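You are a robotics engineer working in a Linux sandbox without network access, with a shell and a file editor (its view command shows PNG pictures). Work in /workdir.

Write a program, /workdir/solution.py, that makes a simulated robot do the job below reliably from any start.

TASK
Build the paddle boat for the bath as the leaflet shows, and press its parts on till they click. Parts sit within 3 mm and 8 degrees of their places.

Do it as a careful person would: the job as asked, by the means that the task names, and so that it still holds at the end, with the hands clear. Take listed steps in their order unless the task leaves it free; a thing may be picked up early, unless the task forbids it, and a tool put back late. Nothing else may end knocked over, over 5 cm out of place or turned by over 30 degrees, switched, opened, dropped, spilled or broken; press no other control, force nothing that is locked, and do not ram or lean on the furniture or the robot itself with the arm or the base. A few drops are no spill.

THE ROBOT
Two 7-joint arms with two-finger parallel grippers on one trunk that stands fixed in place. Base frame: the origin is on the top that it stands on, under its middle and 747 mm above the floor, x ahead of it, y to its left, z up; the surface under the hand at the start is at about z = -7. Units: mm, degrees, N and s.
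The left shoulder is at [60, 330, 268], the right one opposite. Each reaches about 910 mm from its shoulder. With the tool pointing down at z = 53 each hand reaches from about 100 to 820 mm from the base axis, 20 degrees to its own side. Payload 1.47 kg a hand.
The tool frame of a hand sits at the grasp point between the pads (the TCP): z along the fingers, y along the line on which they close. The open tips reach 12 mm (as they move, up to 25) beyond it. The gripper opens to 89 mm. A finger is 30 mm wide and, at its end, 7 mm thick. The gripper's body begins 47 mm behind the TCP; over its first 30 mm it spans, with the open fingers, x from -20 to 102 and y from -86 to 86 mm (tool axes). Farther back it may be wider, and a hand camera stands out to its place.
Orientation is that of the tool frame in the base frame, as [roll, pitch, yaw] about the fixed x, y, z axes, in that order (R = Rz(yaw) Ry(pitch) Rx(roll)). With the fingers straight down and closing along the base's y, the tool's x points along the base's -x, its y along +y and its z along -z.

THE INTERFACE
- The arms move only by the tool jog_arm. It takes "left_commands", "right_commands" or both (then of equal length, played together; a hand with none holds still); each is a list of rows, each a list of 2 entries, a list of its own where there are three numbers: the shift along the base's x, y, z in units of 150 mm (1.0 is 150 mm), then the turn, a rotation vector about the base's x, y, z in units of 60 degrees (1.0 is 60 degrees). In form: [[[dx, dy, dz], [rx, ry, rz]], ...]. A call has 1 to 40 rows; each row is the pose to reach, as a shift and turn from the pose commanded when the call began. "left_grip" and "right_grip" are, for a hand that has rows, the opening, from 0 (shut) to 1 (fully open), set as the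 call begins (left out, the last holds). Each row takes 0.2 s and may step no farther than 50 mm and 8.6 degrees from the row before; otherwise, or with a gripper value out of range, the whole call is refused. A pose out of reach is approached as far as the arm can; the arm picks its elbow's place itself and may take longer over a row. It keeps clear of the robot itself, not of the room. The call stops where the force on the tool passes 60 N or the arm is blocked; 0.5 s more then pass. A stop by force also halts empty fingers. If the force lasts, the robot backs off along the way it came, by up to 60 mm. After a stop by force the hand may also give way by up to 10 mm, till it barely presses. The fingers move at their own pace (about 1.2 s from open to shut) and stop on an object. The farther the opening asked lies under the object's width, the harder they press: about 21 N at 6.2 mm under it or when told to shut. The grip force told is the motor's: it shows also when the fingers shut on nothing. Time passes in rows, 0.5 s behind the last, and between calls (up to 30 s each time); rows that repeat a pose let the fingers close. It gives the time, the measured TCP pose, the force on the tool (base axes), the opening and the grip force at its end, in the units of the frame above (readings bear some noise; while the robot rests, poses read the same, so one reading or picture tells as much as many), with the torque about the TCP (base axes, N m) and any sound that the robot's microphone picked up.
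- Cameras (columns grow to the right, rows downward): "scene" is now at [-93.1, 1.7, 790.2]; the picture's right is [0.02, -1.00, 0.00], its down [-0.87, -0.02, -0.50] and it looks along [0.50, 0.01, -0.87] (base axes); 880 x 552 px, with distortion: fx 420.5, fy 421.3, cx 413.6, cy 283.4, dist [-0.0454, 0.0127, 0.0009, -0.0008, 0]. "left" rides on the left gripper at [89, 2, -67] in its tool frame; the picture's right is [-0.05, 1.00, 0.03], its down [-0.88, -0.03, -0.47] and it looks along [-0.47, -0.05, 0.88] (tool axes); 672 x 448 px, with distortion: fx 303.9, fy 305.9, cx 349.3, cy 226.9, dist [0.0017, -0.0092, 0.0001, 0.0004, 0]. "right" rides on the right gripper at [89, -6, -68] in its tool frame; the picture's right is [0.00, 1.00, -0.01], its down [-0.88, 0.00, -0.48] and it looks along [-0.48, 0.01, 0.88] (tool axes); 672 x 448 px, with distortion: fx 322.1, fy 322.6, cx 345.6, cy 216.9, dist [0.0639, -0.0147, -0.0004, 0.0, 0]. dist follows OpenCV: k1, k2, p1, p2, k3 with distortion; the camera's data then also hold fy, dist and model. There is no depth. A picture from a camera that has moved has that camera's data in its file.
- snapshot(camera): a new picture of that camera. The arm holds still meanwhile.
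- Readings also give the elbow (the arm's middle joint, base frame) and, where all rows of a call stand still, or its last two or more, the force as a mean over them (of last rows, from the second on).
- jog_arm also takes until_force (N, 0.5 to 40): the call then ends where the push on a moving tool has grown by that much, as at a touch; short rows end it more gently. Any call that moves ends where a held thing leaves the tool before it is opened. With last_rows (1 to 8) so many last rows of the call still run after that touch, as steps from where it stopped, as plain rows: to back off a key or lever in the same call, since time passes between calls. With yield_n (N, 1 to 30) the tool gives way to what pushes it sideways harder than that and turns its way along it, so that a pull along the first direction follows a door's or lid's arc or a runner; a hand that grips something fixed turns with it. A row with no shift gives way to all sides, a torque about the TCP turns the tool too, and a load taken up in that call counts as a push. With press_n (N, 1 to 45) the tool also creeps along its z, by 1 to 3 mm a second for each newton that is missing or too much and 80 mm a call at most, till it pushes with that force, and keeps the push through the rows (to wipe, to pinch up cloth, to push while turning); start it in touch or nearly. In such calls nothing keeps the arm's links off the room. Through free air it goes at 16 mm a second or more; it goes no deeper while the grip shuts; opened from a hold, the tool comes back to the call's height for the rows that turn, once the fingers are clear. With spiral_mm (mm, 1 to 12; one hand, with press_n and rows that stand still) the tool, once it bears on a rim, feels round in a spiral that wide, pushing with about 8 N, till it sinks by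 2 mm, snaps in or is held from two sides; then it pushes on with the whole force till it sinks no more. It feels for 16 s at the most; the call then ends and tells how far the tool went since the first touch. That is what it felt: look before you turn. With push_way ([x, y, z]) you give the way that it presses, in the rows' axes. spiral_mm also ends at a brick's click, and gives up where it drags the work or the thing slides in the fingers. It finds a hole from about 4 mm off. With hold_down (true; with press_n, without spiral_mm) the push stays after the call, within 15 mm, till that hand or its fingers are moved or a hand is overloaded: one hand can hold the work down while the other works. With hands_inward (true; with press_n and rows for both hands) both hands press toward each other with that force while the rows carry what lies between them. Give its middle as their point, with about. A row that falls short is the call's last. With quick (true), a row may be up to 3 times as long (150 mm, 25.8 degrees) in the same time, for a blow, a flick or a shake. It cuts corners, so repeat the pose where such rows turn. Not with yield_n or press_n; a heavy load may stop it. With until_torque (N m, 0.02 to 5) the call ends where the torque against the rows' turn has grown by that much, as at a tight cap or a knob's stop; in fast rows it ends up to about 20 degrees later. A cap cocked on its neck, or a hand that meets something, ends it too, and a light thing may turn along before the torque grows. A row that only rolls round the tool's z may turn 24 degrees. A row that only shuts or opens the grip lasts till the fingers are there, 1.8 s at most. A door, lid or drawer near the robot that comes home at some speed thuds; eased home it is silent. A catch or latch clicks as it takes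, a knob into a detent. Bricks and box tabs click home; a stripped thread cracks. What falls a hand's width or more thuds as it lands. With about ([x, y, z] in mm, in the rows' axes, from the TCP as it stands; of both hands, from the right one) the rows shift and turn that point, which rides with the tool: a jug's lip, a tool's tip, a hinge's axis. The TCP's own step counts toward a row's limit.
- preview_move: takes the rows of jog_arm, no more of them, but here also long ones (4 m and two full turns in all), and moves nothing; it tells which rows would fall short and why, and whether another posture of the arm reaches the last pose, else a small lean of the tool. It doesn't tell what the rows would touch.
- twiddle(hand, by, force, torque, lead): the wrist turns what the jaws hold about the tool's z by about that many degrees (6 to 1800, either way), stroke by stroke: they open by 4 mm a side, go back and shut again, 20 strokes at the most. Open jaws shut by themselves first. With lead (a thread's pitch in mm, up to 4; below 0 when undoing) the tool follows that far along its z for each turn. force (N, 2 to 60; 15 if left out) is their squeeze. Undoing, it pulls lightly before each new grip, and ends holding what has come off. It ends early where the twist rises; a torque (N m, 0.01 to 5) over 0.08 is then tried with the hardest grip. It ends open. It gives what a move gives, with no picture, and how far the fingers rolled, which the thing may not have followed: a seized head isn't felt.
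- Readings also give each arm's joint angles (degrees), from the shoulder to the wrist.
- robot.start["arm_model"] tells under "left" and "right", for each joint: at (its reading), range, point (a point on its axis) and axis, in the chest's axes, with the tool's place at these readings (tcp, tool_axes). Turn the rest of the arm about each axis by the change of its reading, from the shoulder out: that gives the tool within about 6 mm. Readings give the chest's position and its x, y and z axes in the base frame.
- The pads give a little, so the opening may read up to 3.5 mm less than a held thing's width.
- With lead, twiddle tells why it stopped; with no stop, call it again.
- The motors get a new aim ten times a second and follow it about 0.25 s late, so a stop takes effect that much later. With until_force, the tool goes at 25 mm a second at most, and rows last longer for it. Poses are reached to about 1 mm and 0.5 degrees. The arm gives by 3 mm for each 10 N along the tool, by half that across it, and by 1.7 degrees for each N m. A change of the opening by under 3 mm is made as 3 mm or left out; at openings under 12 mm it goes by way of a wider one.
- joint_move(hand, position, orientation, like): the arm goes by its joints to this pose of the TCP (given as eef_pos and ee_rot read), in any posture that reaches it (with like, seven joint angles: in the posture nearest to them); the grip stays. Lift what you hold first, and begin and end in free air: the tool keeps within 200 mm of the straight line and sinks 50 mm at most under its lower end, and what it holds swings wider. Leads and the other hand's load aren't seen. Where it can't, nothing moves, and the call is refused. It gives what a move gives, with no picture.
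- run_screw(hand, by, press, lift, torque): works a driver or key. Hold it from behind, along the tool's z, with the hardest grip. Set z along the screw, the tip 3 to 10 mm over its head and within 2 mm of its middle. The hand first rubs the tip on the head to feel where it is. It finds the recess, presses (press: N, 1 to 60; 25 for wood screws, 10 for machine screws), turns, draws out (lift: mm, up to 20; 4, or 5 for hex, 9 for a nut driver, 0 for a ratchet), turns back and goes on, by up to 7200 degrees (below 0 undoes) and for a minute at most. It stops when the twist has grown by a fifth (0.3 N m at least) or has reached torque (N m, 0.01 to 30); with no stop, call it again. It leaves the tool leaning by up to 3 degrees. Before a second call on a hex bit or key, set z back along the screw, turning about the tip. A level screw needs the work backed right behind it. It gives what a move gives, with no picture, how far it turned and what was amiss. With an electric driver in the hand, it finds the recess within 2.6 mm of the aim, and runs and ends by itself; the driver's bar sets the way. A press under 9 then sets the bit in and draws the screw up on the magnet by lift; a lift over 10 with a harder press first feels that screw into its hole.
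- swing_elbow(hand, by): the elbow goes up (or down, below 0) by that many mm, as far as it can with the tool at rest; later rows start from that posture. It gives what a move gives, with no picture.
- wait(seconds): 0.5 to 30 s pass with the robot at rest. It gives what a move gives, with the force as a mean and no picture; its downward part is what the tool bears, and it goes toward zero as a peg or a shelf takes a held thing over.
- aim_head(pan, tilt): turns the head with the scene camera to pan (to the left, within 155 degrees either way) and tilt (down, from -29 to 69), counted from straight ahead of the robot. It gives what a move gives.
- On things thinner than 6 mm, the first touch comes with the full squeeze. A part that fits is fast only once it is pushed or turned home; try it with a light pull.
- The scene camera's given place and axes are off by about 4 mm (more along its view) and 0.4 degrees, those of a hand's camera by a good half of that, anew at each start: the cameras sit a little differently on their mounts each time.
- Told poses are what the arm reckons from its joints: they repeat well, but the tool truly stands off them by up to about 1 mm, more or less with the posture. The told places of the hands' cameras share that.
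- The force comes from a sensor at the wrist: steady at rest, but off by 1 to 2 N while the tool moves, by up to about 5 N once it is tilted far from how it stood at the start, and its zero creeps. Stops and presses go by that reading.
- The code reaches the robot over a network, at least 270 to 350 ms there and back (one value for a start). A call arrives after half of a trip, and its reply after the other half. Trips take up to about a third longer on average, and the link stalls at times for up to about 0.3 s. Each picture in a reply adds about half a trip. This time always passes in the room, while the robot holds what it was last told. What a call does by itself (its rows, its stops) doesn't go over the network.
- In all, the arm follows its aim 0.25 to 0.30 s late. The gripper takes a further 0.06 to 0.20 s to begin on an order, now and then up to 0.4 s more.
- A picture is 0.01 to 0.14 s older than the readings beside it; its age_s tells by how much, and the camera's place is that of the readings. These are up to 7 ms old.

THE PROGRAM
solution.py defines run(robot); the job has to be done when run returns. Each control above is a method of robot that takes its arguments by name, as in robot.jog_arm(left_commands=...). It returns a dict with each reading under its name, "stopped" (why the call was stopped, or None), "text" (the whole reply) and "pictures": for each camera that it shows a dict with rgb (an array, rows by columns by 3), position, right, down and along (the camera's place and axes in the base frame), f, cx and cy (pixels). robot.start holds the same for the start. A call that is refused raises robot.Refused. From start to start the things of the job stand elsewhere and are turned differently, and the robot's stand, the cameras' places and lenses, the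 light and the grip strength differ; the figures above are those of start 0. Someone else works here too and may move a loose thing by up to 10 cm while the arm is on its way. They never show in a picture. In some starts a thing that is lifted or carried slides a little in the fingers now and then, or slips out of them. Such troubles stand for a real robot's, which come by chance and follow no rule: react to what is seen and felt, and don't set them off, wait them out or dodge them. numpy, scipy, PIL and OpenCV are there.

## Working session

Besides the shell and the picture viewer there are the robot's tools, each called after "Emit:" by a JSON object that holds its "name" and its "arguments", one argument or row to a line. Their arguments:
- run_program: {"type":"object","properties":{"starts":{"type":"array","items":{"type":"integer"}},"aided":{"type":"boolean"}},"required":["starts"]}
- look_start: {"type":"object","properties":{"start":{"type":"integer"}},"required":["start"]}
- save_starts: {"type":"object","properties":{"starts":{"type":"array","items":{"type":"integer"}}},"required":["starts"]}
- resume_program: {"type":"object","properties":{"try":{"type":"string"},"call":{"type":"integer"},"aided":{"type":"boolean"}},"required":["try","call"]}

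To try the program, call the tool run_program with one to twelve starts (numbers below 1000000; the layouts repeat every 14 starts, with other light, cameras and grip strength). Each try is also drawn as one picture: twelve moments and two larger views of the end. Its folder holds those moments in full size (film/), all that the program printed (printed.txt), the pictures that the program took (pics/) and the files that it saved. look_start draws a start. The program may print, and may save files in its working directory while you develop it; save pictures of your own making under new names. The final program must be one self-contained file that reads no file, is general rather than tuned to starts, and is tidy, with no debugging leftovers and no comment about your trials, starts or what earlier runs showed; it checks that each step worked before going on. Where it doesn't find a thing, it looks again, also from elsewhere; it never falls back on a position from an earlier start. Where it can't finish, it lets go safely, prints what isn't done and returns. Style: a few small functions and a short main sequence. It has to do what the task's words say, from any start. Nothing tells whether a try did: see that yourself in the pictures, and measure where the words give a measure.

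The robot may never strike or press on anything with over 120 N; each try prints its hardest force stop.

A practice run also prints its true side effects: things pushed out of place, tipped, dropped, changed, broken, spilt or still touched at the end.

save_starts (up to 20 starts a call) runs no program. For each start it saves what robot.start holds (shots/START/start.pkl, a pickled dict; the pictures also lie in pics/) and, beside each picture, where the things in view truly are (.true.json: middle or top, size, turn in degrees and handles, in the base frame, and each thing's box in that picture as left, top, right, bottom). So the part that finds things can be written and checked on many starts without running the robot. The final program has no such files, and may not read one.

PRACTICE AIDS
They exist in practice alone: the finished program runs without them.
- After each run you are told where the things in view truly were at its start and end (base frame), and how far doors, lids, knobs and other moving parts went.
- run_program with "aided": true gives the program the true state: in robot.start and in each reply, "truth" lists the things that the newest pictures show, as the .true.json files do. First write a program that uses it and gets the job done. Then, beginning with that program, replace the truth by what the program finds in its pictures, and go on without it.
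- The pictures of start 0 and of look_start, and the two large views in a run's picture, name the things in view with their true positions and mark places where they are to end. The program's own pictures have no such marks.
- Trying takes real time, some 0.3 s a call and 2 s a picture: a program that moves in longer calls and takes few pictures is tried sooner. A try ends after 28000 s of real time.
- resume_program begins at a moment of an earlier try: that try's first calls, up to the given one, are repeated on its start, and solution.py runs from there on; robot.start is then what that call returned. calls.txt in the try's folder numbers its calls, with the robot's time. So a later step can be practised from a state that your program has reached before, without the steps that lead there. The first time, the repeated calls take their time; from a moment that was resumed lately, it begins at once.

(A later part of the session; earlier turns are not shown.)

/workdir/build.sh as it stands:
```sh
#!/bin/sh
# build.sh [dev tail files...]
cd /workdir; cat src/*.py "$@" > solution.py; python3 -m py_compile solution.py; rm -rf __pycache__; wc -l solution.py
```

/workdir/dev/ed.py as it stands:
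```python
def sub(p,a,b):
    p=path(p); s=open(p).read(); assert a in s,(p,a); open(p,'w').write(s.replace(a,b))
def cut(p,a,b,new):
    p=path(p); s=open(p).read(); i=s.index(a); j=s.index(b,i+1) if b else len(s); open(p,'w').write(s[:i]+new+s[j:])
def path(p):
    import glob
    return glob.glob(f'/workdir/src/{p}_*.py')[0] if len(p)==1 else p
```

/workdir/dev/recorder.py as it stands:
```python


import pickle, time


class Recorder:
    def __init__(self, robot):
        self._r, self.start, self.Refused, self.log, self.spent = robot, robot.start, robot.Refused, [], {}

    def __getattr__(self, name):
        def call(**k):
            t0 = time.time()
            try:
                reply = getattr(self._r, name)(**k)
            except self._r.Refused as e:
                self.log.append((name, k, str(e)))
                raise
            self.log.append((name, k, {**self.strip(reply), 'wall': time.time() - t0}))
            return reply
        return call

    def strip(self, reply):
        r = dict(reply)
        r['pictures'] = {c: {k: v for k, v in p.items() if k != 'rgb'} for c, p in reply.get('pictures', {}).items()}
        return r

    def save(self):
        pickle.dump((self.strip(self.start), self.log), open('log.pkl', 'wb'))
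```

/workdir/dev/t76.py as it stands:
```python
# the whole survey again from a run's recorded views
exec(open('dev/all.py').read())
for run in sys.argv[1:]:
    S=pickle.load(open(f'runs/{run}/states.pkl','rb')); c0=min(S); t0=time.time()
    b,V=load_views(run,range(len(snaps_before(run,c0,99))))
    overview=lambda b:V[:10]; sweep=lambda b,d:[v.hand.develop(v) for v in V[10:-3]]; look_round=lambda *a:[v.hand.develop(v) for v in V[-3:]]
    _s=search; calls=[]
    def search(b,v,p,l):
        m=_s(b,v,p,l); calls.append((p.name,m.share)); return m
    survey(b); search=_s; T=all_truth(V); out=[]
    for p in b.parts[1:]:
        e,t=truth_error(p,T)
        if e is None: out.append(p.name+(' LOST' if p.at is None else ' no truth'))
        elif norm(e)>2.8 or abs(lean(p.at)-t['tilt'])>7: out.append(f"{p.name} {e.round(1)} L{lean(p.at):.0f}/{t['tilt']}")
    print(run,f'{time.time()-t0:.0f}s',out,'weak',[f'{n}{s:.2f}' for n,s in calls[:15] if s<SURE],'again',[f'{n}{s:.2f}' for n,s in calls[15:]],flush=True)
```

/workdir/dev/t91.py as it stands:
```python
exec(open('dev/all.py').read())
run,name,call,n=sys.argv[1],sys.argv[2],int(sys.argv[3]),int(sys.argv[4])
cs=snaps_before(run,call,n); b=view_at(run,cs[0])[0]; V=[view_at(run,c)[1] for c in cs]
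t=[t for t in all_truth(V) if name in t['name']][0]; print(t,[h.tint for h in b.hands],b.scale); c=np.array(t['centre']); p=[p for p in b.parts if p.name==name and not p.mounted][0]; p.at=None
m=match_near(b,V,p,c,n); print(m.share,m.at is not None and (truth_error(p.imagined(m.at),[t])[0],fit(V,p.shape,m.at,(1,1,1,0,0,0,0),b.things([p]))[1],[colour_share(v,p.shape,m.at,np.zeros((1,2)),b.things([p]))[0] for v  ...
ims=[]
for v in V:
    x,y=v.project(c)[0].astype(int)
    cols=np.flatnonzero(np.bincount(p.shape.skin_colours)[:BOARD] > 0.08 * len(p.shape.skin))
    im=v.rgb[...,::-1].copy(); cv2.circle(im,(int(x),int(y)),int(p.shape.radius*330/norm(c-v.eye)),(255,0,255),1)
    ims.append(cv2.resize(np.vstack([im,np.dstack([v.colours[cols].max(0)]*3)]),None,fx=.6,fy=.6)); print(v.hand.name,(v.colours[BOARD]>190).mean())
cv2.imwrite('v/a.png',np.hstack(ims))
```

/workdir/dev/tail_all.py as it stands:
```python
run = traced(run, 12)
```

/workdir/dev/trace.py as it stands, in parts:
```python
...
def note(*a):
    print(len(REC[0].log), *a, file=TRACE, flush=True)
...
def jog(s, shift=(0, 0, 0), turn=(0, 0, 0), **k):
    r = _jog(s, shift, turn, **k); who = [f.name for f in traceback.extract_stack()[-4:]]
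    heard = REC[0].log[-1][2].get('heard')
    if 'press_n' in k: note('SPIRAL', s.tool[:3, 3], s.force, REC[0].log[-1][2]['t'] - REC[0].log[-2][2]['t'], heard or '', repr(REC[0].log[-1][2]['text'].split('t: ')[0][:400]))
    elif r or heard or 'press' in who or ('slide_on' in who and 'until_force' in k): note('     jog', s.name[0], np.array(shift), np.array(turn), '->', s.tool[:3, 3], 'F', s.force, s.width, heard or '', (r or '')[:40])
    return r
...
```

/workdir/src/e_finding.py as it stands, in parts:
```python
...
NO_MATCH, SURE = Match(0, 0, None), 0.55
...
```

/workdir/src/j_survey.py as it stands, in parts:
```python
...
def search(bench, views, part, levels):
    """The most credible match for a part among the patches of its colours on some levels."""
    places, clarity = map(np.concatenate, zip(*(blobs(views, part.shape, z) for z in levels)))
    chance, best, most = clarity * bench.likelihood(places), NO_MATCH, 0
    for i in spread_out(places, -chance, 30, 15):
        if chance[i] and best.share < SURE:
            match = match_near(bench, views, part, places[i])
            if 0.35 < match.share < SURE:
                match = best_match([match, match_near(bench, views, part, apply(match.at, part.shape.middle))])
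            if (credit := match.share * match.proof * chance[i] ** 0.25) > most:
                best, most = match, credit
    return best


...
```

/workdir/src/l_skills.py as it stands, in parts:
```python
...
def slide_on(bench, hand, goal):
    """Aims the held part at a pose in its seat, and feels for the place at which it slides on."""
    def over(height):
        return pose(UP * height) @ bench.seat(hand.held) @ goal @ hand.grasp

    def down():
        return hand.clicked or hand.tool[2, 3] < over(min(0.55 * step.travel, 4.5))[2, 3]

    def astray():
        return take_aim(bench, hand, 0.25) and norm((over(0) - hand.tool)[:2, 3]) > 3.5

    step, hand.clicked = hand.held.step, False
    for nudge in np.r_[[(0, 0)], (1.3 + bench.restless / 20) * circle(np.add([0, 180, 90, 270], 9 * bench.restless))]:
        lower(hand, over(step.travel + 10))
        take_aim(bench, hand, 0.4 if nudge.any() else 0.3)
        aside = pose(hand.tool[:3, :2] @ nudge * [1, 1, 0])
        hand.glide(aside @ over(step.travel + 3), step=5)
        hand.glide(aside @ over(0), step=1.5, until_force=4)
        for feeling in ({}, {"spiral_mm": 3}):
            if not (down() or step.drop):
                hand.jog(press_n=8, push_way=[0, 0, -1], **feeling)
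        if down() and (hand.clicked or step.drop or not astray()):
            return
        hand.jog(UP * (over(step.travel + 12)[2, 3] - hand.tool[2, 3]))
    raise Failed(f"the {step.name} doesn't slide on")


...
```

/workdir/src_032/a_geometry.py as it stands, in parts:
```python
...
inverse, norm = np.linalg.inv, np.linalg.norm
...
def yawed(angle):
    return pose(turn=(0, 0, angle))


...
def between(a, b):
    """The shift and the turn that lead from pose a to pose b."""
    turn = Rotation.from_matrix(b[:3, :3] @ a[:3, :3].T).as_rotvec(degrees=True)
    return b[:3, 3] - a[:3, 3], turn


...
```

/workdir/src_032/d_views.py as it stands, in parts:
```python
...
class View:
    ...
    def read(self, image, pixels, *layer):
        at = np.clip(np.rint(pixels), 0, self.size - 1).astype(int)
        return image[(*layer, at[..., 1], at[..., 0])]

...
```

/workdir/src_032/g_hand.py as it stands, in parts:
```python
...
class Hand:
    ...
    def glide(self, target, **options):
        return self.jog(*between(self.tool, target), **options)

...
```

```bash
cd /workdir && grep -n "mast" runs/032_start54/trace.txt | head -60
```

```text
3:65    settle mast 0.31 [-1.2  3.3  4.9] [0.6 4.9 3.6] err [-533.9 -205.6  -11.4] lean 103/95
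4:65    settle mast 0.51 [-0.4  0.3 -2.3] [-4.  -0.5  2.1] err [-535.  -202.2  -22.5] lean 108/95
5:65    settle mast 0.20 [-3.4  0.6 -6.2] [ 2.6 -7.7 -6.2] err [-537.6 -195.8  -16.3] lean 94/95
6:65    settle mast 0.22 [-3.   3.5 -1.1] [ 0.9 -1.2 -7.2] err [-537.6 -192.    -4.8] lean 85/95
7:65    settle mast 0.24 [-0.9 -1.4 -0.2] [-0.5 -0.2  6.8] err [-533.4 -206.3   -1.7] lean 82/95
20:101    settle mast 0.40 [ 0.  -0.4 -1.5] [7.5 1.4 0.6] err [-535.9 -201.3   -6.2] lean 92/95
21:101    settle mast 0.11 [ 2.2 -1.9 -4.4] [-0.9 -4.6  7.8] err [-530.  -207.1  -13. ] lean 95/95
22:101    settle mast 0.39 [ 0.9  1.4 -2.9] [ 0.6 -7.6 -0.9] err [-532.4 -200.4  -15.3] lean 100/95
23:101    settle mast 0.11 [-0.8  4.4 -0.3] [-1.   0.1 -6.3] err [-536.  -191.4  -12.8] lean 100/95
24:101    settle mast 0.08 [-2.2  3.6 -0.8] [ 0.5  0.4 -7.5] err [-536.8 -192.5   -1.8] lean 84/95
25:101    settle mast 0.28 [ 0.9 -1.   0.5] [-0.   1.   0.5] err [-533.3 -201.2    4.9] lean 77/95
26:101    settle mast 0.12 [-2.3  3.  -1.4] [0.1 0.3 0.3] err [-534.3 -207.1   -2. ] lean 84/95
27:105    search mast 4 0.49 err [-536.2 -201.8   -9.5] lean 93/95
352:888 CHECKPOINT mast
353:902    settle mast 0.36 [ 0.8  0.6 -2.9] [2.  3.4 0.9] err [-535.4 -201.8  -10.4] lean 90/95
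354:902    settle mast 0.13 [-3.3  3.9 -0.6] [-0.5  2.1  7.8] err [-542.5 -192.8   -9. ] lean 87/95
355:902    settle mast 0.25 [-2.2  2.8 -2.1] [-1.2  5.8  6.1] err [-540.5 -197.9  -17.9] lean 97/95
356:902    settle mast 0.17 [-0.6 -0.6  1.6] [-4.2  4.6 -1.9] err [-537.2 -207.2  -14.8] lean 98/95
357:902    settle mast 0.12 [ 0.2  2.2 -3.3] [-2.5  3.6 -2.3] err [-534.5 -209.4  -11. ] lean 86/95
358:902    settle mast 0.28 [-1.   2.4 -3.4] [-1.5 -0.8  1.1] err [-536.1 -206.1   -4.3] lean 76/95
359:902    settle mast 0.12 [ 0.1 -1.9 -1.7] [ 0.6 -1.  -0.6] err [-538.1 -198.5   -2.8] lean 77/95
360:907    search mast 7 0.43 err [-542.6 -203.7  -10.3] lean 89/95
361:940    search mast 14 0.55 err [-535.3 -201.5   -9.3] lean 92/95
362:954    settle mast 0.36 [ 0.3  0.8 -0.9] [ 3.3  0.7 -1.1] err [-534.9 -201.4  -10.1] lean 92/95
363:954    settle mast 0.11 [-1.4 -1.   1.3] [-0.2  1.5  5.2] err [-532.5 -209.3   -8.2] lean 91/95
364:954    settle mast 0.21 [ 0.6 -1.1 -2.4] [-0.8 -5.8  5. ] err [-531.1 -205.8  -17.4] lean 98/95
365:954    settle mast 0.24 [-0.3  2.2 -2.5] [ 0.9 -6.  -4.7] err [-533.  -198.   -19.1] lean 100/95
366:954    settle mast 0.14 [-1.2  2.8 -2.7] [ 2.7 -5.8 -6.5] err [-535.2 -191.5   -9.9] lean 87/95
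367:954    settle mast 0.18 [-0.8 -4.2  1. ] [-2.3  0.8 -1.3] err [-535.2 -198.9   -1.4] lean 81/95
368:954    settle mast 0.27 [-0.4  0.2 -3.9] [-0.5  3.1  1.3] err [-532.4 -203.9   -5.7] lean 80/95
369:959    search mast 7 0.35 err [-514.2 -197.8   -8.5] lean 92/95
370:990    search mast 14 0.57 err [-542.9 -203.3   -8.3] lean 92/95
371:1004    settle mast 0.42 [-0.3 -0.2 -3.5] [-3.2 -3.  -0.2] err [-543.1 -203.7  -10.2] lean 90/95
372:1004    settle mast 0.09 [-0.9  1.  -1.6] [-0.4 -1.2  2.9] err [-540.  -211.    -8.8] lean 85/95
373:1004    settle mast 0.18 [-1.9 -1.6 -0.1] [-2.8 -3.9  5.9] err [-541.8 -208.4  -16.3] lean 98/95
374:1004    settle mast 0.21 [-2.8  2.5 -1.9] [ 0.5 -7.9 -6.3] err [-543.1 -201.4  -17.4] lean 97/95
375:1004    settle mast 0.15 [-1.8  0.9 -4.3] [ 3.  -6.1 -6.1] err [-544.2 -195.5  -11.7] lean 86/95
376:1004    settle mast 0.17 [-0.9 -2.8 -2.5] [ 1.4 -0.2 -2.1] err [-543.8 -200.5   -3.6] lean 77/95
377:1004    settle mast 0.27 [-1.6  2.2 -5.2] [ 0.2  1.7 -1.6] err [-542.1 -206.    -5.9] lean 76/95
378:1008    search mast 7 0.36 err [-514.5 -198.    -8.4] lean 92/95
379:1039    search mast 14 0.82 err [-0.6  0.7  1.2] lean 95/95
380:1039 FAILED the mast is not to be found ['persist', 'mount', 'locate']
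382:1043 CHECKPOINT mast
383:1059 TAKE mast left cost 50 (20,0) lean 55/40 w 12.6 [784.   83.2  13.1] L95 -> [360.2  89.4   4.3] L0 t 2200.4
384:1062    grip_part mast 0.88 [-0.4  0.2  0. ] [0. 0. 0.] err [-0.5  0.4  1.1] lean 95/95
385:1071    follow_held mast 0.54 [-0.4  0.2  0. ] [-0.  0. -0.] err [ 0.9 -1.   0.5] lean 0/2
388:1089    settle mast 0.68 [-1.3  2.1 -3.9] [0.1 0.1 3.7] err [-0.2  0.8  0.5] lean 0/0
389:1089 TAKE mast right cost 6 (0,0) lean 0/0 w 12.6 [358.8  91.8  45.5] L0 -> [563.9 154.   41.4] L0 t 2264.9
390:1094    grip_part mast 0.67 [ 0.5 -0.1 -0. ] [0. 0. 0.] err [0.2 0.7 0.5] lean 0/0
391:1103    follow_held mast 0.75 [ 0.2  0.4 -0.1] [ 0.  0. -0.] err [0.1 0.4 0.8] lean 1/1
394:1105    follow_held mast 0.77 [ 0.   0.  -0.1] [0. 0. 0.] err [0.3 0.4 0.4] lean 0/1
398:1108    follow_held mast 0.75 [ 0.  -0.  -0.1] [ 0.  0. -0.] err [-0.2 -0.4 -0. ] lean 0/0
```

```bash
cd /workdir && cat /tmp/a.txt; python3 - <<'E'
exec(open('dev/ed.py').read())
sub('j','if chance[i] and best.share < SURE:','if chance[i] and best.share < SURE + 0.1:')
E
./build.sh dev/recorder.py dev/trace.py dev/tail_all.py; python3 dev/t91.py 032_start98 cabin 170 2;  (timeout 540 python3 dev/t76.py 032_start98 032_start57 032_start59 > /tmp/a.txt 2>&1 &) ; timeout 540 python3 dev/t76.py 032_start54 032_start53 032_start62 ; sleep 5; cat /tmp/a.txt
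```

```text
2121 solution.py
{'name': 'boat cabin', 'centre': [440.0, -142.0, 14.0], 'size': [91.0, 56.0, 42.0], 'yaw': -138.0, 'tilt': 0, 'foot_top_z': [-7.0, 35.0]} [array([0.97, 1.  , 0.96]), array([0.93, 1.  , 1.04])] 1.0512688886426829
0.5445559517393336 (array([-0.31,  0.64,  0.89]), np.float64(0.6451806975514319), [np.float64(0.42950741272118603), np.float64(0.5200638394892841)])
right 0.23097696109693877
right 0.24704706101190477
032_start54 97s [] weak [] again []
032_start53 255s [] weak ['cabin0.53', 'wheelhouse0.49', 'ballast0.54'] again ['wheelhouse0.65']
032_start98 281s ['wheel [-1.  -0.4  0.3] L19/161'] weak ['wheel0.54', 'cabin0.54'] again []
032_start57 199s [] weak [] again []
5   -5. ] L92/95'] weak [] again []
```

```bash
cd /workdir && python3 - <<'E'
exec(open('dev/ed.py').read())
sub('l','''        if down() and (hand.clicked or step.drop or not astray()):
            return
''','''        if down() and (hand.clicked or step.drop or not astray()):
            if abs(twist := between(hand.tool, over(0))[1][2]) > 2.5 and not hand.clicked:
                hand.glide(hand.tool @ inverse(hand.grasp) @ yawed(twist) @ hand.grasp)
            return
''')
sub('dev/trace.py',"note('SPIRAL', s.tool","note('SPIRAL' if 'spiral_mm' in k else '     PUSH', s.tool")
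E
./build.sh dev/recorder.py dev/trace.py dev/tail_all.py; cat /tmp/a.txt; pgrep -af t76; grep -n -A25 "CHECKPOINT flag" runs/032_start69/trace.txt | tail -5; tail -32 runs/032_start69/trace.txt | cut -c1-250
```

```text
2123 solution.py
032_start98 281s ['wheel [-1.  -0.4  0.3] L19/161'] weak ['wheel0.54', 'cabin0.54'] again []
032_start57 199s [] weak [] again []
5   -5. ] L92/95'] weak [] again []
376-976      jog r [-0.2 -2.8 -5.1] [-1.   0.3  0. ] -> [310.5 246.9 155.2] F [ 0.7 -0.1 18.1] 17.1  
377-983    fit_boat 0.66 [66, 66, 45] [ 6.2 -0.2  0. ] [0.  0.  3.4] err [-0.3  0.8  0.8] lean 0/0
378-983    HOME
379-987      jog r [-0. -0. -8.] [0 0 0] -> [310.6 248.  164.9] F [ 0.3 -0.4  0.8] 0.0  stopped in row 4 (right hand): the force
380-988      jog r [ 0.  0. -2.] [0. 0. 0.] -> [310.7 248.2 164.8] F [ 0.  -0.8  3.1] 0.0  
918 CHECKPOINT flag
922    HANDOVER
922 TAKE flag left cost 0 (6,3) lean 5/90 w 25.9 [418.  353.6   9.9] L94 -> [460.6  98.5 215. ] L0 t 1942.0
927    grip_part flag 0.71 [ 0.8 -0.6  0. ] [ 0. -0.  0.] err [ 0.8 -0.1  1.9] lean 94/90
936    follow_held flag 0.62 [-0.9 -0.   1.3] [-0.  -0.   0.3] err [-0.3  1.   0.1] lean 0/4
957    settle flag 0.73 [-0.4 -0.3 -1.7] [0.  0.6 0. ] err [ 0.2  0.3 -0.6] lean 1/0
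957 TAKE flag right cost 9 (0,1) lean 0/0 w 17.0 [448.2  82.2  13. ] L0 -> [311.9 243.  113.4] L0 t 2017.6
959    grip_part flag 0.73 [0.6 0.3 0. ] [0. 0. 0.] err [0.8 0.6 1. ] lean 0/0
967    follow_held flag 0.59 [ 0.5 -0.   0.2] [ 0.  -0.   0.7] err [0.4 1.9 0.6] lean 0/0
967    fit_boat 0.67 [67, 67, 67] [-0.2 -0.   0. ] [ 0.   0.  -0.1] err [-0.2  0.7  0.8] lean 0/0
968      jog r [  0.3  -1.3 -53.8] [-0.3  0.2  0.5] -> [311.7 241.8 174.1] F [ 0.1 -0.5 -0.2] 17.1  
969    follow_held flag 0.56 [-1.   0.2 -0.3] [ 0.   0.  -0.2] err [0.5 0.1 0.7] lean 0/0
969    fit_boat 0.72 [72, 72, 72] [0.4 0.2 0. ] [0. 0. 0.] err [0.2 0.9 0.8] lean 0/0
969    aim [312.2 243.4 153.2] True
971      jog r [ -0.9   0.5 -14.4] [-0.2  0.2 -0.1] -> [312.2 243.6 162.7] F [-0.1 -0.6  0. ] 17.1  stopped in row 7 (right hand): the force
972 SPIRAL [310.5 246.4 155.6] [-0.2 -4.7  8.6] 17.90000000000009  ''
973    follow_held flag 0.70 [-1.7  0.   2.9] [ 0. -0.  0.] err [-0.2 -0.6 -2.7] lean 0/0
973    fit_boat 0.59 [59, 54, 52] [6.3 1.  0. ] [0.  0.  4.2] err [-5.5  2.   0.8] lean 0/0
973    astray [0.4 1.7 0.5] True
974      jog r [ 0.  0. -2.] [0. 0. 0.] -> [310.6 247.3 155.4] F [-0.6 -5.2 10.8] 17.1  
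975      jog r [-0.4 -2.5 -3.2] [0. 0. 0.] -> [310.5 246.9 155.3] F [ 0.4 -2.5 13. ] 17.1  
976      jog r [-0.2 -2.8 -5.1] [-1.   0.3  0. ] -> [310.5 246.9 155.2] F [ 0.7 -0.1 18.1] 17.1  
983    fit_boat 0.66 [66, 66, 45] [ 6.2 -0.2  0. ] [0.  0.  3.4] err [-0.3  0.8  0.8] lean 0/0
983    HOME
987      jog r [-0. -0. -8.] [0 0 0] -> [310.6 248.  164.9] F [ 0.3 -0.4  0.8] 0.0  stopped in row 4 (right hand): the force
988      jog r [ 0.  0. -2.] [0. 0. 0.] -> [310.7 248.2 164.8] F [ 0.  -0.8  3.1] 0.0  
989      jog r [-0.4 -0.7 -3.2] [0. 0. 0.] -> [310.7 248.3 164.7] F [ 0.3 -1.8  6.9] 0.0  
990      jog r [-0.6 -1.7 -5.1] [-0.4  0.3  0.2] -> [310.5 247.9 164.6] F [ 0.8 -0.8 12.5] 0.0  
991      jog r [-0.3 -1.5 -7. ] [-1.1  0.3  0.3] -> [311.  248.2 164.2] F [ 0.5 -0.2 20.2] 0.0  
992      jog r [-1.  -1.8 -7. ] [-0.3  0.  -0.4] -> [311.2 247.8 163.3] F [-0.2 -1.  26.7] 0.0 snap 
1001    fit_boat 0.57 [57, 57, 57] [ 0.7 -0.2  0. ] [ 0.   0.  -0.1] err [0.4 0.5 0.8] lean 0/0
1001    WHEEL 0.3 err [-0.1  0.6 -0.5] lean 0/0
```

```bash
cd /workdir && cp -r src src_033
```

```text
(no output)
```

Emit:
{"name": "run_program", "arguments": {
  "starts": [112,68,83,61,58,63,64,67],
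  "aided": true
}}

```text
start 112: the simulator could not run this start; take another

start 68: the program ran to its end; ended at 1586 s after 699 calls; force stops 0; side effects: none; picture: runs/033_start68/film.png
truly, at the start (base frame, mm): boat hull middle [509.0, 50.0, 28.0], turned 25.0 degrees; ballast block middle [342.0, -157.0, 13.0], turned -35.0 degrees; paddle wheel middle [716.0, 36.0, 32.0], turned 131.0 degrees; life ring middle [434.0, -72.0, 10.0], turned 40.0 degrees; boat cabin middle [406.0, 158.0, 25.0], turned -14.0 degrees; axle clip middle [699.0, 182.0, 12.0], turned -116.0 degrees; axle clip middle [798.0, 254.0, 12.0], turned 153.0 degrees; deck vent middle [854.0, 146.0, 12.0], turned -15.0 degrees; deck vent middle [658.0, 254.0, 15.0], turned -177.0 degrees; wheelhouse middle [313.0, -231.0, 14.0], turned -175.0 degrees; smokestack middle [69.0, -35.0, 10.0], turned 162.0 degrees; wheelhouse roof middle [168.0, 94.0, 11.0], turned 46.0 degrees; smokestack crown middle [271.0, 139.0, 12.0], turned 89.0 degrees; duck captain middle [744.0, 288.0, 16.0], turned 120.0 degrees; boat mast middle [784.0, 83.0, 12.0], turned 109.0 degrees; boat flag middle [460.0, 208.0, 12.0], turned 124.0 degrees
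truly, at the end (base frame, mm): boat hull middle [553.0, 57.0, 28.0], turned 90.0 degrees; paddle wheel middle [555.0, -58.0, 39.0], turned 90.0 degrees; life ring middle [434.0, -72.0, 10.0], turned 40.0 degrees; boat cabin middle [553.0, 57.0, 62.0], turned 90.0 degrees; axle clip middle [518.0, -59.0, 53.0], turned 90.0 degrees; axle clip middle [587.0, -59.0, 53.0], turned -90.0 degrees; deck vent middle [530.0, -6.0, 59.0], turned 87.0 degrees; deck vent middle [575.0, -6.0, 59.0], turned -39.0 degrees; wheelhouse middle [313.0, -231.0, 14.0], turned -175.0 degrees; smokestack middle [69.0, -35.0, 10.0], turned 162.0 degrees; wheelhouse roof middle [168.0, 94.0, 11.0], turned 46.0 degrees; smokestack crown middle [271.0, 139.0, 12.0], turned 89.0 degrees; duck captain middle [744.0, 288.0, 16.0], turned 120.0 degrees; boat mast middle [784.0, 83.0, 12.0], turned 109.0 degrees; boat flag middle [460.0, 208.0, 12.0], turned 124.0 degrees; boat leaflet middle [435.0, 381.0, 139.0], turned 16.0 degrees
108 the fingers don't hold the part
450 the vent has turned in the fingers
543 the vent has turned in the fingers
601 no way to take the stack
621 no way to take the stack
640 no way to take the stack
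659 no way to take the stack
678 no way to take the stack
697 no way to take the stack
697 no way to take the stack
Stopped: no way to take the stack. Not fitted: stack, wheelhouse, ring, crown, roof, duck, mast, flag
wall 3200 cpu 859 MB 534

start 83: the program ran to its end; ended at 2015 s after 993 calls; force stops 0; side effects: none; picture: runs/033_start83/film.png
truly, at the start (base frame, mm): boat hull middle [238.0, 361.0, 24.0], turned -75.0 degrees; ballast block middle [82.0, 588.0, 9.0], turned 13.0 degrees; paddle wheel middle [195.0, 103.0, 29.0], turned -127.0 degrees; life ring middle [441.0, 480.0, 5.0], turned 162.0 degrees; boat cabin middle [210.0, 567.0, 21.0], turned 118.0 degrees; axle clip middle [136.0, 399.0, 0.0], turned -83.0 degrees; axle clip middle [299.0, 80.0, 7.0], turned 159.0 degrees; deck vent middle [324.0, 417.0, 10.0], turned 40.0 degrees; deck vent middle [446.0, 259.0, 10.0], turned -138.0 degrees; wheelhouse middle [118.0, 707.0, 10.0], turned -46.0 degrees; smokestack middle [395.0, 625.0, 12.0], turned 180.0 degrees; wheelhouse roof middle [320.0, 689.0, 7.0], turned 75.0 degrees; smokestack crown middle [158.0, 452.0, 7.0], turned -69.0 degrees; duck captain middle [417.0, 160.0, 12.0], turned -86.0 degrees; boat mast middle [409.0, 19.0, 5.0], turned -74.0 degrees; boat flag middle [418.0, 353.0, 8.0], turned 150.0 degrees
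truly, at the end (base frame, mm): boat hull middle [280.0, 133.0, 24.0], turned 89.0 degrees; paddle wheel middle [278.0, 11.0, 36.0], turned -91.0 degrees; life ring middle [279.0, 109.0, 79.0], turned -80.0 degrees; boat cabin middle [280.0, 133.0, 59.0], turned 89.0 degrees; axle clip middle [313.0, 11.0, 50.0], turned -91.0 degrees; axle clip middle [241.0, 13.0, 50.0], turned -92.0 degrees; deck vent middle [255.0, 67.0, 56.0], turned 173.0 degrees; deck vent middle [302.0, 66.0, 56.0], turned -126.0 degrees; wheelhouse middle [281.0, 156.0, 90.0], turned 89.0 degrees; smokestack middle [279.0, 110.0, 98.0], turned -30.0 degrees; wheelhouse roof middle [281.0, 156.0, 108.0], turned -91.0 degrees; smokestack crown middle [279.0, 110.0, 124.0], turned -163.0 degrees; duck captain middle [282.0, 204.0, 62.0], turned 90.0 degrees; boat mast middle [283.0, 244.0, 81.0], turned 91.0 degrees; boat flag middle [283.0, 232.0, 126.0], turned 89.0 degrees; boat leaflet middle [590.0, 370.0, 119.0], turned -86.0 degrees
wall 2979 cpu 472 MB 525

start 61: the program ran to its end; ended at 1987 s after 978 calls; force stops 0; side effects: none; picture: runs/033_start61/film.png
truly, at the start (base frame, mm): boat hull middle [263.0, 388.0, 28.0], turned 75.0 degrees; ballast block middle [505.0, 452.0, 21.0], turned -43.0 degrees; paddle wheel middle [253.0, 157.0, 33.0], turned -1.0 degrees; life ring middle [158.0, 560.0, 4.0], turned -171.0 degrees; boat cabin middle [419.0, 440.0, 25.0], turned -82.0 degrees; axle clip middle [366.0, 30.0, 12.0], turned 38.0 degrees; axle clip middle [183.0, 70.0, 12.0], turned 101.0 degrees; deck vent middle [170.0, 206.0, 13.0], turned -165.0 degrees; deck vent middle [403.0, 312.0, 15.0], turned -60.0 degrees; wheelhouse middle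 [233.0, 771.0, 14.0], turned -64.0 degrees; smokestack middle [407.0, 662.0, 17.0], turned -50.0 degrees; wheelhouse roof middle [476.0, 602.0, 12.0], turned 150.0 degrees; smokestack crown middle [268.0, 572.0, 12.0], turned 55.0 degrees; duck captain middle [434.0, 135.0, 17.0], turned 33.0 degrees; boat mast middle [330.0, 169.0, 13.0], turned 44.0 degrees; boat flag middle [196.0, 367.0, 13.0], turned -110.0 degrees
truly, at the end (base frame, mm): boat hull middle [376.0, 106.0, 28.0], turned 75.0 degrees; paddle wheel middle [347.0, -6.0, 40.0], turned 76.0 degrees; life ring middle [370.0, 85.0, 81.0], turned 73.0 degrees; boat cabin middle [376.0, 106.0, 62.0], turned 75.0 degrees; axle clip middle [380.0, -14.0, 54.0], turned 75.0 degrees; axle clip middle [314.0, 3.0, 54.0], turned -104.0 degrees; deck vent middle [339.0, 51.0, 59.0], turned 58.0 degrees; deck vent middle [382.0, 40.0, 59.0], turned -66.0 degrees; wheelhouse middle [382.0, 128.0, 91.0], turned 75.0 degrees; smokestack middle [371.0, 85.0, 99.0], turned -23.0 degrees; wheelhouse roof middle [382.0, 128.0, 109.0], turned 75.0 degrees; smokestack crown middle [371.0, 85.0, 124.0], turned 12.0 degrees; duck captain middle [394.0, 172.0, 65.0], turned 77.0 degrees; boat mast middle [403.0, 208.0, 83.0], turned 8.0 degrees; boat flag middle [400.0, 197.0, 126.0], turned 76.0 degrees; bath boat board middle [357.0, 350.0, 1.0], turned -94.0 degrees
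659 the fingers don't hold the part
wall 3569 cpu 792 MB 527

start 58: the program ran to its end; ended at 1880 s after 901 calls; force stops 0; side effects: none; picture: runs/033_start58/film.png
truly, at the start (base frame, mm): boat hull middle [530.0, -60.0, 27.0], turned 1.0 degrees; ballast block middle [467.0, 23.0, 20.0], turned 111.0 degrees; paddle wheel middle [756.0, -44.0, 31.0], turned -1.0 degrees; life ring middle [362.0, -120.0, 11.0], turned -79.0 degrees; boat cabin middle [330.0, 20.0, 24.0], turned -59.0 degrees; axle clip middle [835.0, -64.0, 12.0], turned -88.0 degrees; axle clip middle [716.0, -128.0, 12.0], turned 166.0 degrees; deck vent middle [661.0, 107.0, 15.0], turned 103.0 degrees; deck vent middle [819.0, 84.0, 15.0], turned -48.0 degrees; wheelhouse middle [219.0, 101.0, 20.0], turned 48.0 degrees; smokestack middle [257.0, 0.0, 16.0], turned 128.0 degrees; wheelhouse roof middle [247.0, -124.0, 12.0], turned 174.0 degrees; smokestack crown middle [404.0, -142.0, 12.0], turned -6.0 degrees; duck captain middle [522.0, -253.0, 10.0], turned 18.0 degrees; boat mast middle [600.0, 11.0, 13.0], turned 122.0 degrees; boat flag middle [685.0, 36.0, 12.0], turned -76.0 degrees
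truly, at the end (base frame, mm): boat hull middle [492.0, -43.0, 27.0], turned 107.0 degrees; paddle wheel middle [522.0, -143.0, 37.0], turned 106.0 degrees; life ring middle [497.0, -61.0, 75.0], turned -97.0 degrees; boat cabin middle [492.0, -43.0, 58.0], turned 107.0 degrees; axle clip middle [492.0, -152.0, 50.0], turned 107.0 degrees; axle clip middle [552.0, -134.0, 50.0], turned 107.0 degrees; deck vent middle [488.0, -103.0, 55.0], turned -81.0 degrees; deck vent middle [528.0, -91.0, 55.0], turned -14.0 degrees; wheelhouse middle [485.0, -23.0, 84.0], turned 107.0 degrees; smokestack middle [497.0, -61.0, 91.0], turned 66.0 degrees; wheelhouse roof middle [485.0, -23.0, 100.0], turned 107.0 degrees; smokestack crown middle [497.0, -61.0, 114.0], turned -10.0 degrees; duck captain middle [231.0, -84.0, 26.0], turned 108.0 degrees; boat mast middle [600.0, 11.0, 13.0], turned 122.0 degrees; boat flag middle [685.0, 36.0, 12.0], turned -76.0 degrees; boat leaflet middle [523.0, 306.0, 128.0], turned -1.0 degrees
124 the fingers don't hold the part
741 the duck has moved
761 the duck has moved
783 the duck has moved
803 the duck has moved
826 the duck has moved
890 the duck has turned in the fingers
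899 the duck has turned in the fingers
Stopped: the duck has turned in the fingers. Not fitted: duck, mast, flag
wall 3183 cpu 680 MB 533

start 63: the program ran to its end; ended at 3530 s after 1426 calls; force stops 0; side effects: none; picture: runs/033_start63/film.png
truly, at the start (base frame, mm): boat hull middle [251.0, 374.0, 25.0], turned -92.0 degrees; ballast block middle [391.0, 516.0, 18.0], turned 41.0 degrees; paddle wheel middle [328.0, 183.0, 29.0], turned 16.0 degrees; life ring middle [351.0, 450.0, 9.0], turned -46.0 degrees; boat cabin middle [196.0, 612.0, 22.0], turned -85.0 degrees; axle clip middle [177.0, 124.0, 9.0], turned 149.0 degrees; axle clip middle [190.0, 281.0, 10.0], turned 69.0 degrees; deck vent middle [162.0, 49.0, 13.0], turned -171.0 degrees; deck vent middle [374.0, 237.0, 13.0], turned 170.0 degrees; wheelhouse middle [474.0, 682.0, 18.0], turned 57.0 degrees; smokestack middle [301.0, 747.0, 8.0], turned 152.0 degrees; wheelhouse roof middle [195.0, 791.0, 3.0], turned -54.0 degrees; smokestack crown middle [125.0, 478.0, 3.0], turned 106.0 degrees; duck captain middle [391.0, 377.0, 14.0], turned 151.0 degrees; boat mast middle [186.0, 213.0, 11.0], turned 99.0 degrees; boat flag middle [428.0, 257.0, 10.0], turned 105.0 degrees
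truly, at the end (base frame, mm): boat hull middle [316.0, 144.0, 25.0], turned 90.0 degrees; paddle wheel middle [316.0, 36.0, 36.0], turned 90.0 degrees; life ring middle [351.0, 450.0, 9.0], turned -46.0 degrees; boat cabin middle [316.0, 144.0, 57.0], turned 90.0 degrees; axle clip middle [348.0, 36.0, 49.0], turned -90.0 degrees; axle clip middle [283.0, 36.0, 49.0], turned -90.0 degrees; deck vent middle [162.0, 49.0, 13.0], turned -173.0 degrees; deck vent middle [294.0, 85.0, 54.0], turned 3.0 degrees; wheelhouse middle [475.0, 682.0, 18.0], turned 57.0 degrees; smokestack middle [301.0, 747.0, 8.0], turned 152.0 degrees; wheelhouse roof middle [195.0, 791.0, 3.0], turned -54.0 degrees; duck captain middle [391.0, 377.0, 14.0], turned 151.0 degrees; boat mast middle [186.0, 213.0, 11.0], turned 99.0 degrees; boat flag middle [428.0, 257.0, 10.0], turned 105.0 degrees; bath boat board middle [341.0, 378.0, -1.0], turned -89.0 degrees; boat leaflet middle [612.0, 385.0, 125.0], turned -89.0 degrees
227 the vent is not to be found
768 the vent is not to be found
885 the vent is not to be found
1012 the vent is not to be found
1143 the vent is not to be found
1258 the vent has moved
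1424 the vent is not to be found
1424 the vent is not to be found
Stopped: the vent is not to be found. Not fitted: vent, stack, wheelhouse, ring, crown, roof, duck, mast, flag
wall 5936 cpu 1201 MB 526

start 64: the program ran to its end; ended at 2006 s after 979 calls; force stops 0; side effects: none; picture: runs/033_start64/film.png
truly, at the start (base frame, mm): boat hull middle [550.0, -261.0, 25.0], turned 81.0 degrees; ballast block middle [394.0, -205.0, 17.0], turned -175.0 degrees; paddle wheel middle [725.0, -170.0, 30.0], turned 108.0 degrees; life ring middle [281.0, -99.0, 7.0], turned 35.0 degrees; boat cabin middle [423.0, -136.0, 22.0], turned -7.0 degrees; axle clip middle [722.0, -283.0, 8.0], turned -7.0 degrees; axle clip middle [869.0, -295.0, 8.0], turned -115.0 degrees; deck vent middle [768.0, -68.0, 11.0], turned 71.0 degrees; deck vent middle [707.0, -63.0, 11.0], turned -95.0 degrees; wheelhouse middle [352.0, 87.0, 17.0], turned 109.0 degrees; smokestack middle [283.0, 16.0, 13.0], turned -45.0 degrees; wheelhouse roof middle [508.0, -42.0, 8.0], turned 178.0 degrees; smokestack crown middle [527.0, 46.0, 8.0], turned -21.0 degrees; duck captain middle [647.0, -86.0, 13.0], turned 50.0 degrees; boat mast middle [843.0, -174.0, 9.0], turned -150.0 degrees; boat flag middle [653.0, -22.0, 9.0], turned -23.0 degrees
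truly, at the end (base frame, mm): boat hull middle [403.0, -117.0, 25.0], turned 75.0 degrees; paddle wheel middle [374.0, -233.0, 37.0], turned -105.0 degrees; life ring middle [398.0, -139.0, 79.0], turned 43.0 degrees; boat cabin middle [403.0, -117.0, 60.0], turned 75.0 degrees; axle clip middle [338.0, -224.0, 51.0], turned -106.0 degrees; axle clip middle [407.0, -242.0, 51.0], turned 75.0 degrees; deck vent middle [409.0, -186.0, 57.0], turned -179.0 degrees; deck vent middle [364.0, -174.0, 57.0], turned 36.0 degrees; wheelhouse middle [410.0, -94.0, 90.0], turned 75.0 degrees; smokestack middle [398.0, -139.0, 98.0], turned 92.0 degrees; wheelhouse roof middle [410.0, -94.0, 109.0], turned 74.0 degrees; smokestack crown middle [398.0, -139.0, 124.0], turned -30.0 degrees; duck captain middle [422.0, -49.0, 62.0], turned 75.0 degrees; boat mast middle [432.0, -10.0, 82.0], turned -171.0 degrees; boat flag middle [429.0, -22.0, 127.0], turned 75.0 degrees
340 it found no way there; nothing moved
wall 3516 cpu 748 MB 525

start 67: the program ran to its end; ended at 1991 s after 970 calls; force stops 0; side effects: none; picture: runs/033_start67/film.png
truly, at the start (base frame, mm): boat hull middle [247.0, 390.0, 30.0], turned -87.0 degrees; ballast block middle [182.0, 616.0, 22.0], turned 131.0 degrees; paddle wheel middle [327.0, 207.0, 34.0], turned -85.0 degrees; life ring middle [157.0, 441.0, 12.0], turned 64.0 degrees; boat cabin middle [345.0, 596.0, 27.0], turned -142.0 degrees; axle clip middle [166.0, 343.0, 14.0], turned 53.0 degrees; axle clip middle [167.0, 219.0, 14.0], turned 33.0 degrees; deck vent middle [418.0, 141.0, 17.0], turned -18.0 degrees; deck vent middle [481.0, 217.0, 17.0], turned 30.0 degrees; wheelhouse middle [282.0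, 705.0, 23.0], turned 56.0 degrees; smokestack middle [360.0, 727.0, 18.0], turned 89.0 degrees; wheelhouse roof middle [124.0, 670.0, 11.0], turned 18.0 degrees; smokestack crown middle [450.0, 433.0, 14.0], turned -16.0 degrees; duck captain middle [333.0, 370.0, 18.0], turned 12.0 degrees; boat mast middle [425.0, 93.0, 15.0], turned -26.0 degrees; boat flag middle [384.0, 333.0, 14.0], turned 115.0 degrees
truly, at the end (base frame, mm): boat hull middle [310.0, 153.0, 30.0], turned 61.0 degrees; paddle wheel middle [254.0, 53.0, 41.0], turned -119.0 degrees; life ring middle [300.0, 134.0, 82.0], turned 57.0 degrees; boat cabin middle [310.0, 153.0, 64.0], turned 61.0 degrees; axle clip middle [223.0, 69.0, 55.0], turned -120.0 degrees; axle clip middle [284.0, 36.0, 55.0], turned 61.0 degrees; deck vent middle [259.0, 109.0, 61.0], turned -138.0 degrees; deck vent middle [299.0, 87.0, 61.0], turned -107.0 degrees; wheelhouse middle [321.0, 173.0, 93.0], turned 61.0 degrees; smokestack middle [299.0, 134.0, 100.0], turned 17.0 degrees; wheelhouse roof middle [321.0, 173.0, 110.0], turned -119.0 degrees; smokestack crown middle [299.0, 134.0, 125.0], turned -150.0 degrees; duck captain middle [343.0, 212.0, 66.0], turned 61.0 degrees; boat mast middle [362.0, 246.0, 84.0], turned -65.0 degrees; boat flag middle [356.0, 236.0, 128.0], turned 61.0 degrees; boat leaflet middle [592.0, 410.0, 138.0], turned -87.0 degrees
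126 the fingers don't hold the part
784 it found no way there; nothing moved
wall 3294 cpu 615 MB 529
```

```bash
cd /workdir && diff -r src src_033 && grep -n "stack" runs/033_start68/trace.txt | cut -c1-220 | head -30; echo; awk '$1>=690' runs/033_start58/trace.txt | cut -c1-200 | grep -v " jog " | grep -v "settle duck 0.[0-4]" | head -90
```

```text
22:63    settle stack 0.72 [ 1.3 -0.3  3.1] [ 0.6 -0.1 -0. ] err [ 1.  -0.1  2. ] lean 91/90
274:594 CHECKPOINT stack
275:601 FAILED no way to take the stack ['__enter__', 'holding', 'grip_part']
277:605 CHECKPOINT stack
278:621 FAILED no way to take the stack ['__enter__', 'holding', 'grip_part']
280:625 CHECKPOINT stack
281:640 FAILED no way to take the stack ['__enter__', 'holding', 'grip_part']
283:644 CHECKPOINT stack
284:659 FAILED no way to take the stack ['__enter__', 'holding', 'grip_part']
286:663 CHECKPOINT stack
287:678 FAILED no way to take the stack ['__enter__', 'holding', 'grip_part']
289:682 CHECKPOINT stack
290:697 FAILED no way to take the stack ['__enter__', 'holding', 'grip_part']
291:697 FAILED no way to take the stack ['<module>', 'go', 'run', 'persist']

700    fit_boat 0.78 [78, 78, 78] [ 0.7 -0.5  0. ] [ 0.   0.  -0.3] err [-0.2  0.1  0.7] lean 0/0
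700    HOME
712 CHECKPOINT duck
716    settle duck 0.74 [ 0.1  0.  -1.9] [-0.7 -0.9  0.2] err [-0.4  0.1  0.1] lean 101/100
716 TAKE duck right cost 87 (0,1) lean 1/1 w 23.2 [ 521.9 -252.9   12.7] L101 -> [213.2 -18.8  24.7] L101 t 1391.9
720    grip_part duck 0.66 [-1.2  1.3  0. ] [0. 0. 0.] err [-1.6  1.3  3.8] lean 101/100
728    follow_held duck 0.63 [-1.5 -0.1  3.6] [ 0.  -0.  -0.2] err [0.7 0.2 1. ] lean 101/99
739 TAKE duck right cost 43 (5,11) lean 30/70 w 23.2 [227.7 -12.2  19.7] L100 -> [229.4  67.8   6.2] L0 t 1458.9
741    grip_part duck 0.25 [0.4 0.4 0. ] [ 0. -0. -0.] err [0.1 0.6 4.7] lean 100/100
741 FAILED the duck has moved ['__enter__', 'holding', 'grip_part']
745    fit_boat 0.71 [71, 71, 71] [-0.2 -0.6 -0. ] [ 0.   0.  -0.1] err [-0.3 -0.4  0.7] lean 0/0
745 CHECKPOINT duck
756    settle duck 0.71 [-0.1  0.2 -4. ] [ 1.3  1.7 -0.5] err [-0.3  0.3  0.5] lean 100/100
756 TAKE duck left cost 51 (5,13) lean 30/70 w 23.2 [227.6 -11.9  20. ] L100 -> [233.4 -84.4   6.2] L0 t 1505.6
761    grip_part duck 0.22 [0.7 0.2 0. ] [0. 0. 0.] err [0.4 0.6 5.1] lean 100/100
761 FAILED the duck has moved ['__enter__', 'holding', 'grip_part']
766    fit_boat 0.66 [66, 66, 66] [-0.3  0.5 -0. ] [0. 0. 0.] err [-0.6  0.1  0.7] lean 0/0
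766 CHECKPOINT duck
778    settle duck 0.74 [ 0.1 -0.1 -4.6] [-1.5 -1.   0.4] err [-0.3  0.3  0.5] lean 100/100
778 TAKE duck right cost 45 (4,12) lean 30/70 w 23.2 [227.7 -12.   19.9] L100 -> [229.4  67.8   6.2] L0 t 1560.8
783    grip_part duck 0.24 [0.5 0.2 0. ] [0. 0. 0.] err [0.2 0.5 4.9] lean 100/100
783 FAILED the duck has moved ['__enter__', 'holding', 'grip_part']
787    fit_boat 0.69 [69, 69, 69] [ 0.4 -0.6 -0. ] [ 0.  0. -0.] err [-0.2 -0.5  0.7] lean 0/0
787 CHECKPOINT duck
798    settle duck 0.71 [-0.   0.  -4.5] [-0.6 -0.4  0. ] err [-0.3  0.3  0.5] lean 100/100
798 TAKE duck left cost 46 (5,13) lean 30/70 w 23.2 [227.6 -11.9  20. ] L100 -> [233.4 -85.6   6.2] L0 t 1614.6
803    grip_part duck 0.22 [0.5 0.3 0. ] [0. 0. 0.] err [0.2 0.5 5.1] lean 100/100
803 FAILED the duck has moved ['__enter__', 'holding', 'grip_part']
808    fit_boat 0.64 [64, 64, 64] [-0.2  0.6 -0. ] [0. 0. 0.] err [-0.4  0.1  0.7] lean 0/0
808 CHECKPOINT duck
821    settle duck 0.73 [ 0.1  0.  -4.5] [ 1.5  1.  -0.3] err [-0.2  0.3  0.5] lean 100/100
821 TAKE duck right cost 46 (4,12) lean 30/70 w 23.2 [227.8 -12.   19.9] L100 -> [229.4  67.8   6.2] L0 t 1674.6
826    grip_part duck 0.24 [0.5 0.3 0. ] [0. 0. 0.] err [0.3 0.6 5. ] lean 100/100
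826 FAILED the duck has moved ['__enter__', 'holding', 'grip_part']
830    fit_boat 0.70 [70, 70, 70] [ 0.1 -0.5 -0. ] [ 0.  0. -0.] err [-0.3 -0.4  0.7] lean 0/0
830 CHECKPOINT duck
841    settle duck 0.71 [-0.2 -0.1 -4.5] [-1.7 -1.2  0.3] err [-0.3  0.2  0.5] lean 100/100
841 TAKE duck left cost 59 (7,16) lean 60/40 w 23.2 [227.6 -12.   20. ] L100 -> [233.  -86.    6.2] L0 t 1731.0
846    grip_part duck 0.74 [0.8 0.6 0. ] [-0.  0.  0.] err [0.5 0.8 5.1] lean 100/100
854    follow_held duck 0.56 [-1.7 -0.   0.8] [-0.   0.   0.1] err [ 1.9 -2.4  1.2] lean 0/2
872    settle duck 0.59 [-1.9  2.9 -0.3] [-0.1  0.3  1.8] err [-0.1 -0.3  0.1] lean 0/0
872 TAKE duck right cost 18 (3,4) lean 0/0 w 23.2 [230.5 -82.2  26.7] L0 -> [476.1  17.3  39.8] L0 t 1810.4
877    grip_part duck 0.69 [-0.1 -0.4  0. ] [0. 0. 0.] err [-0.3 -0.6  0.7] lean 0/0
885    follow_held duck 0.68 [ 0.5 -0.2  0.5] [ 0.  0. -0.] err [ 0.3 -0.3  0.8] lean 0/0
885    fit_boat 0.72 [72, 72, 72] [ 0.1 -0.2  0. ] [0.  0.  0.1] err [-0.2 -0.5  0.7] lean 0/0
887    follow_held duck 0.21 [0.1 0.  0.1] [0. 0. 0.] err [ 0.3 -0.5  0.7] lean 0/0
887    fit_boat 0.44 [44, 44, 44] [-0.  -0.2  0. ] [0.  0.  0.6] err [-0.2 -0.7  0.7] lean 0/0
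887    aim [473.9  21.4  75.7] True
890 FAILED the duck has turned in the fingers ['take_aim', 'follow_held', 'follow_held']
890    follow_held duck 0.09 [0. 0. 0.] [0. 0. 0.] err [ 0.6 -1.2  0.7] lean 0/0
899 FAILED the duck has turned in the fingers ['<module>', 'go', 'run', 'persist']
```

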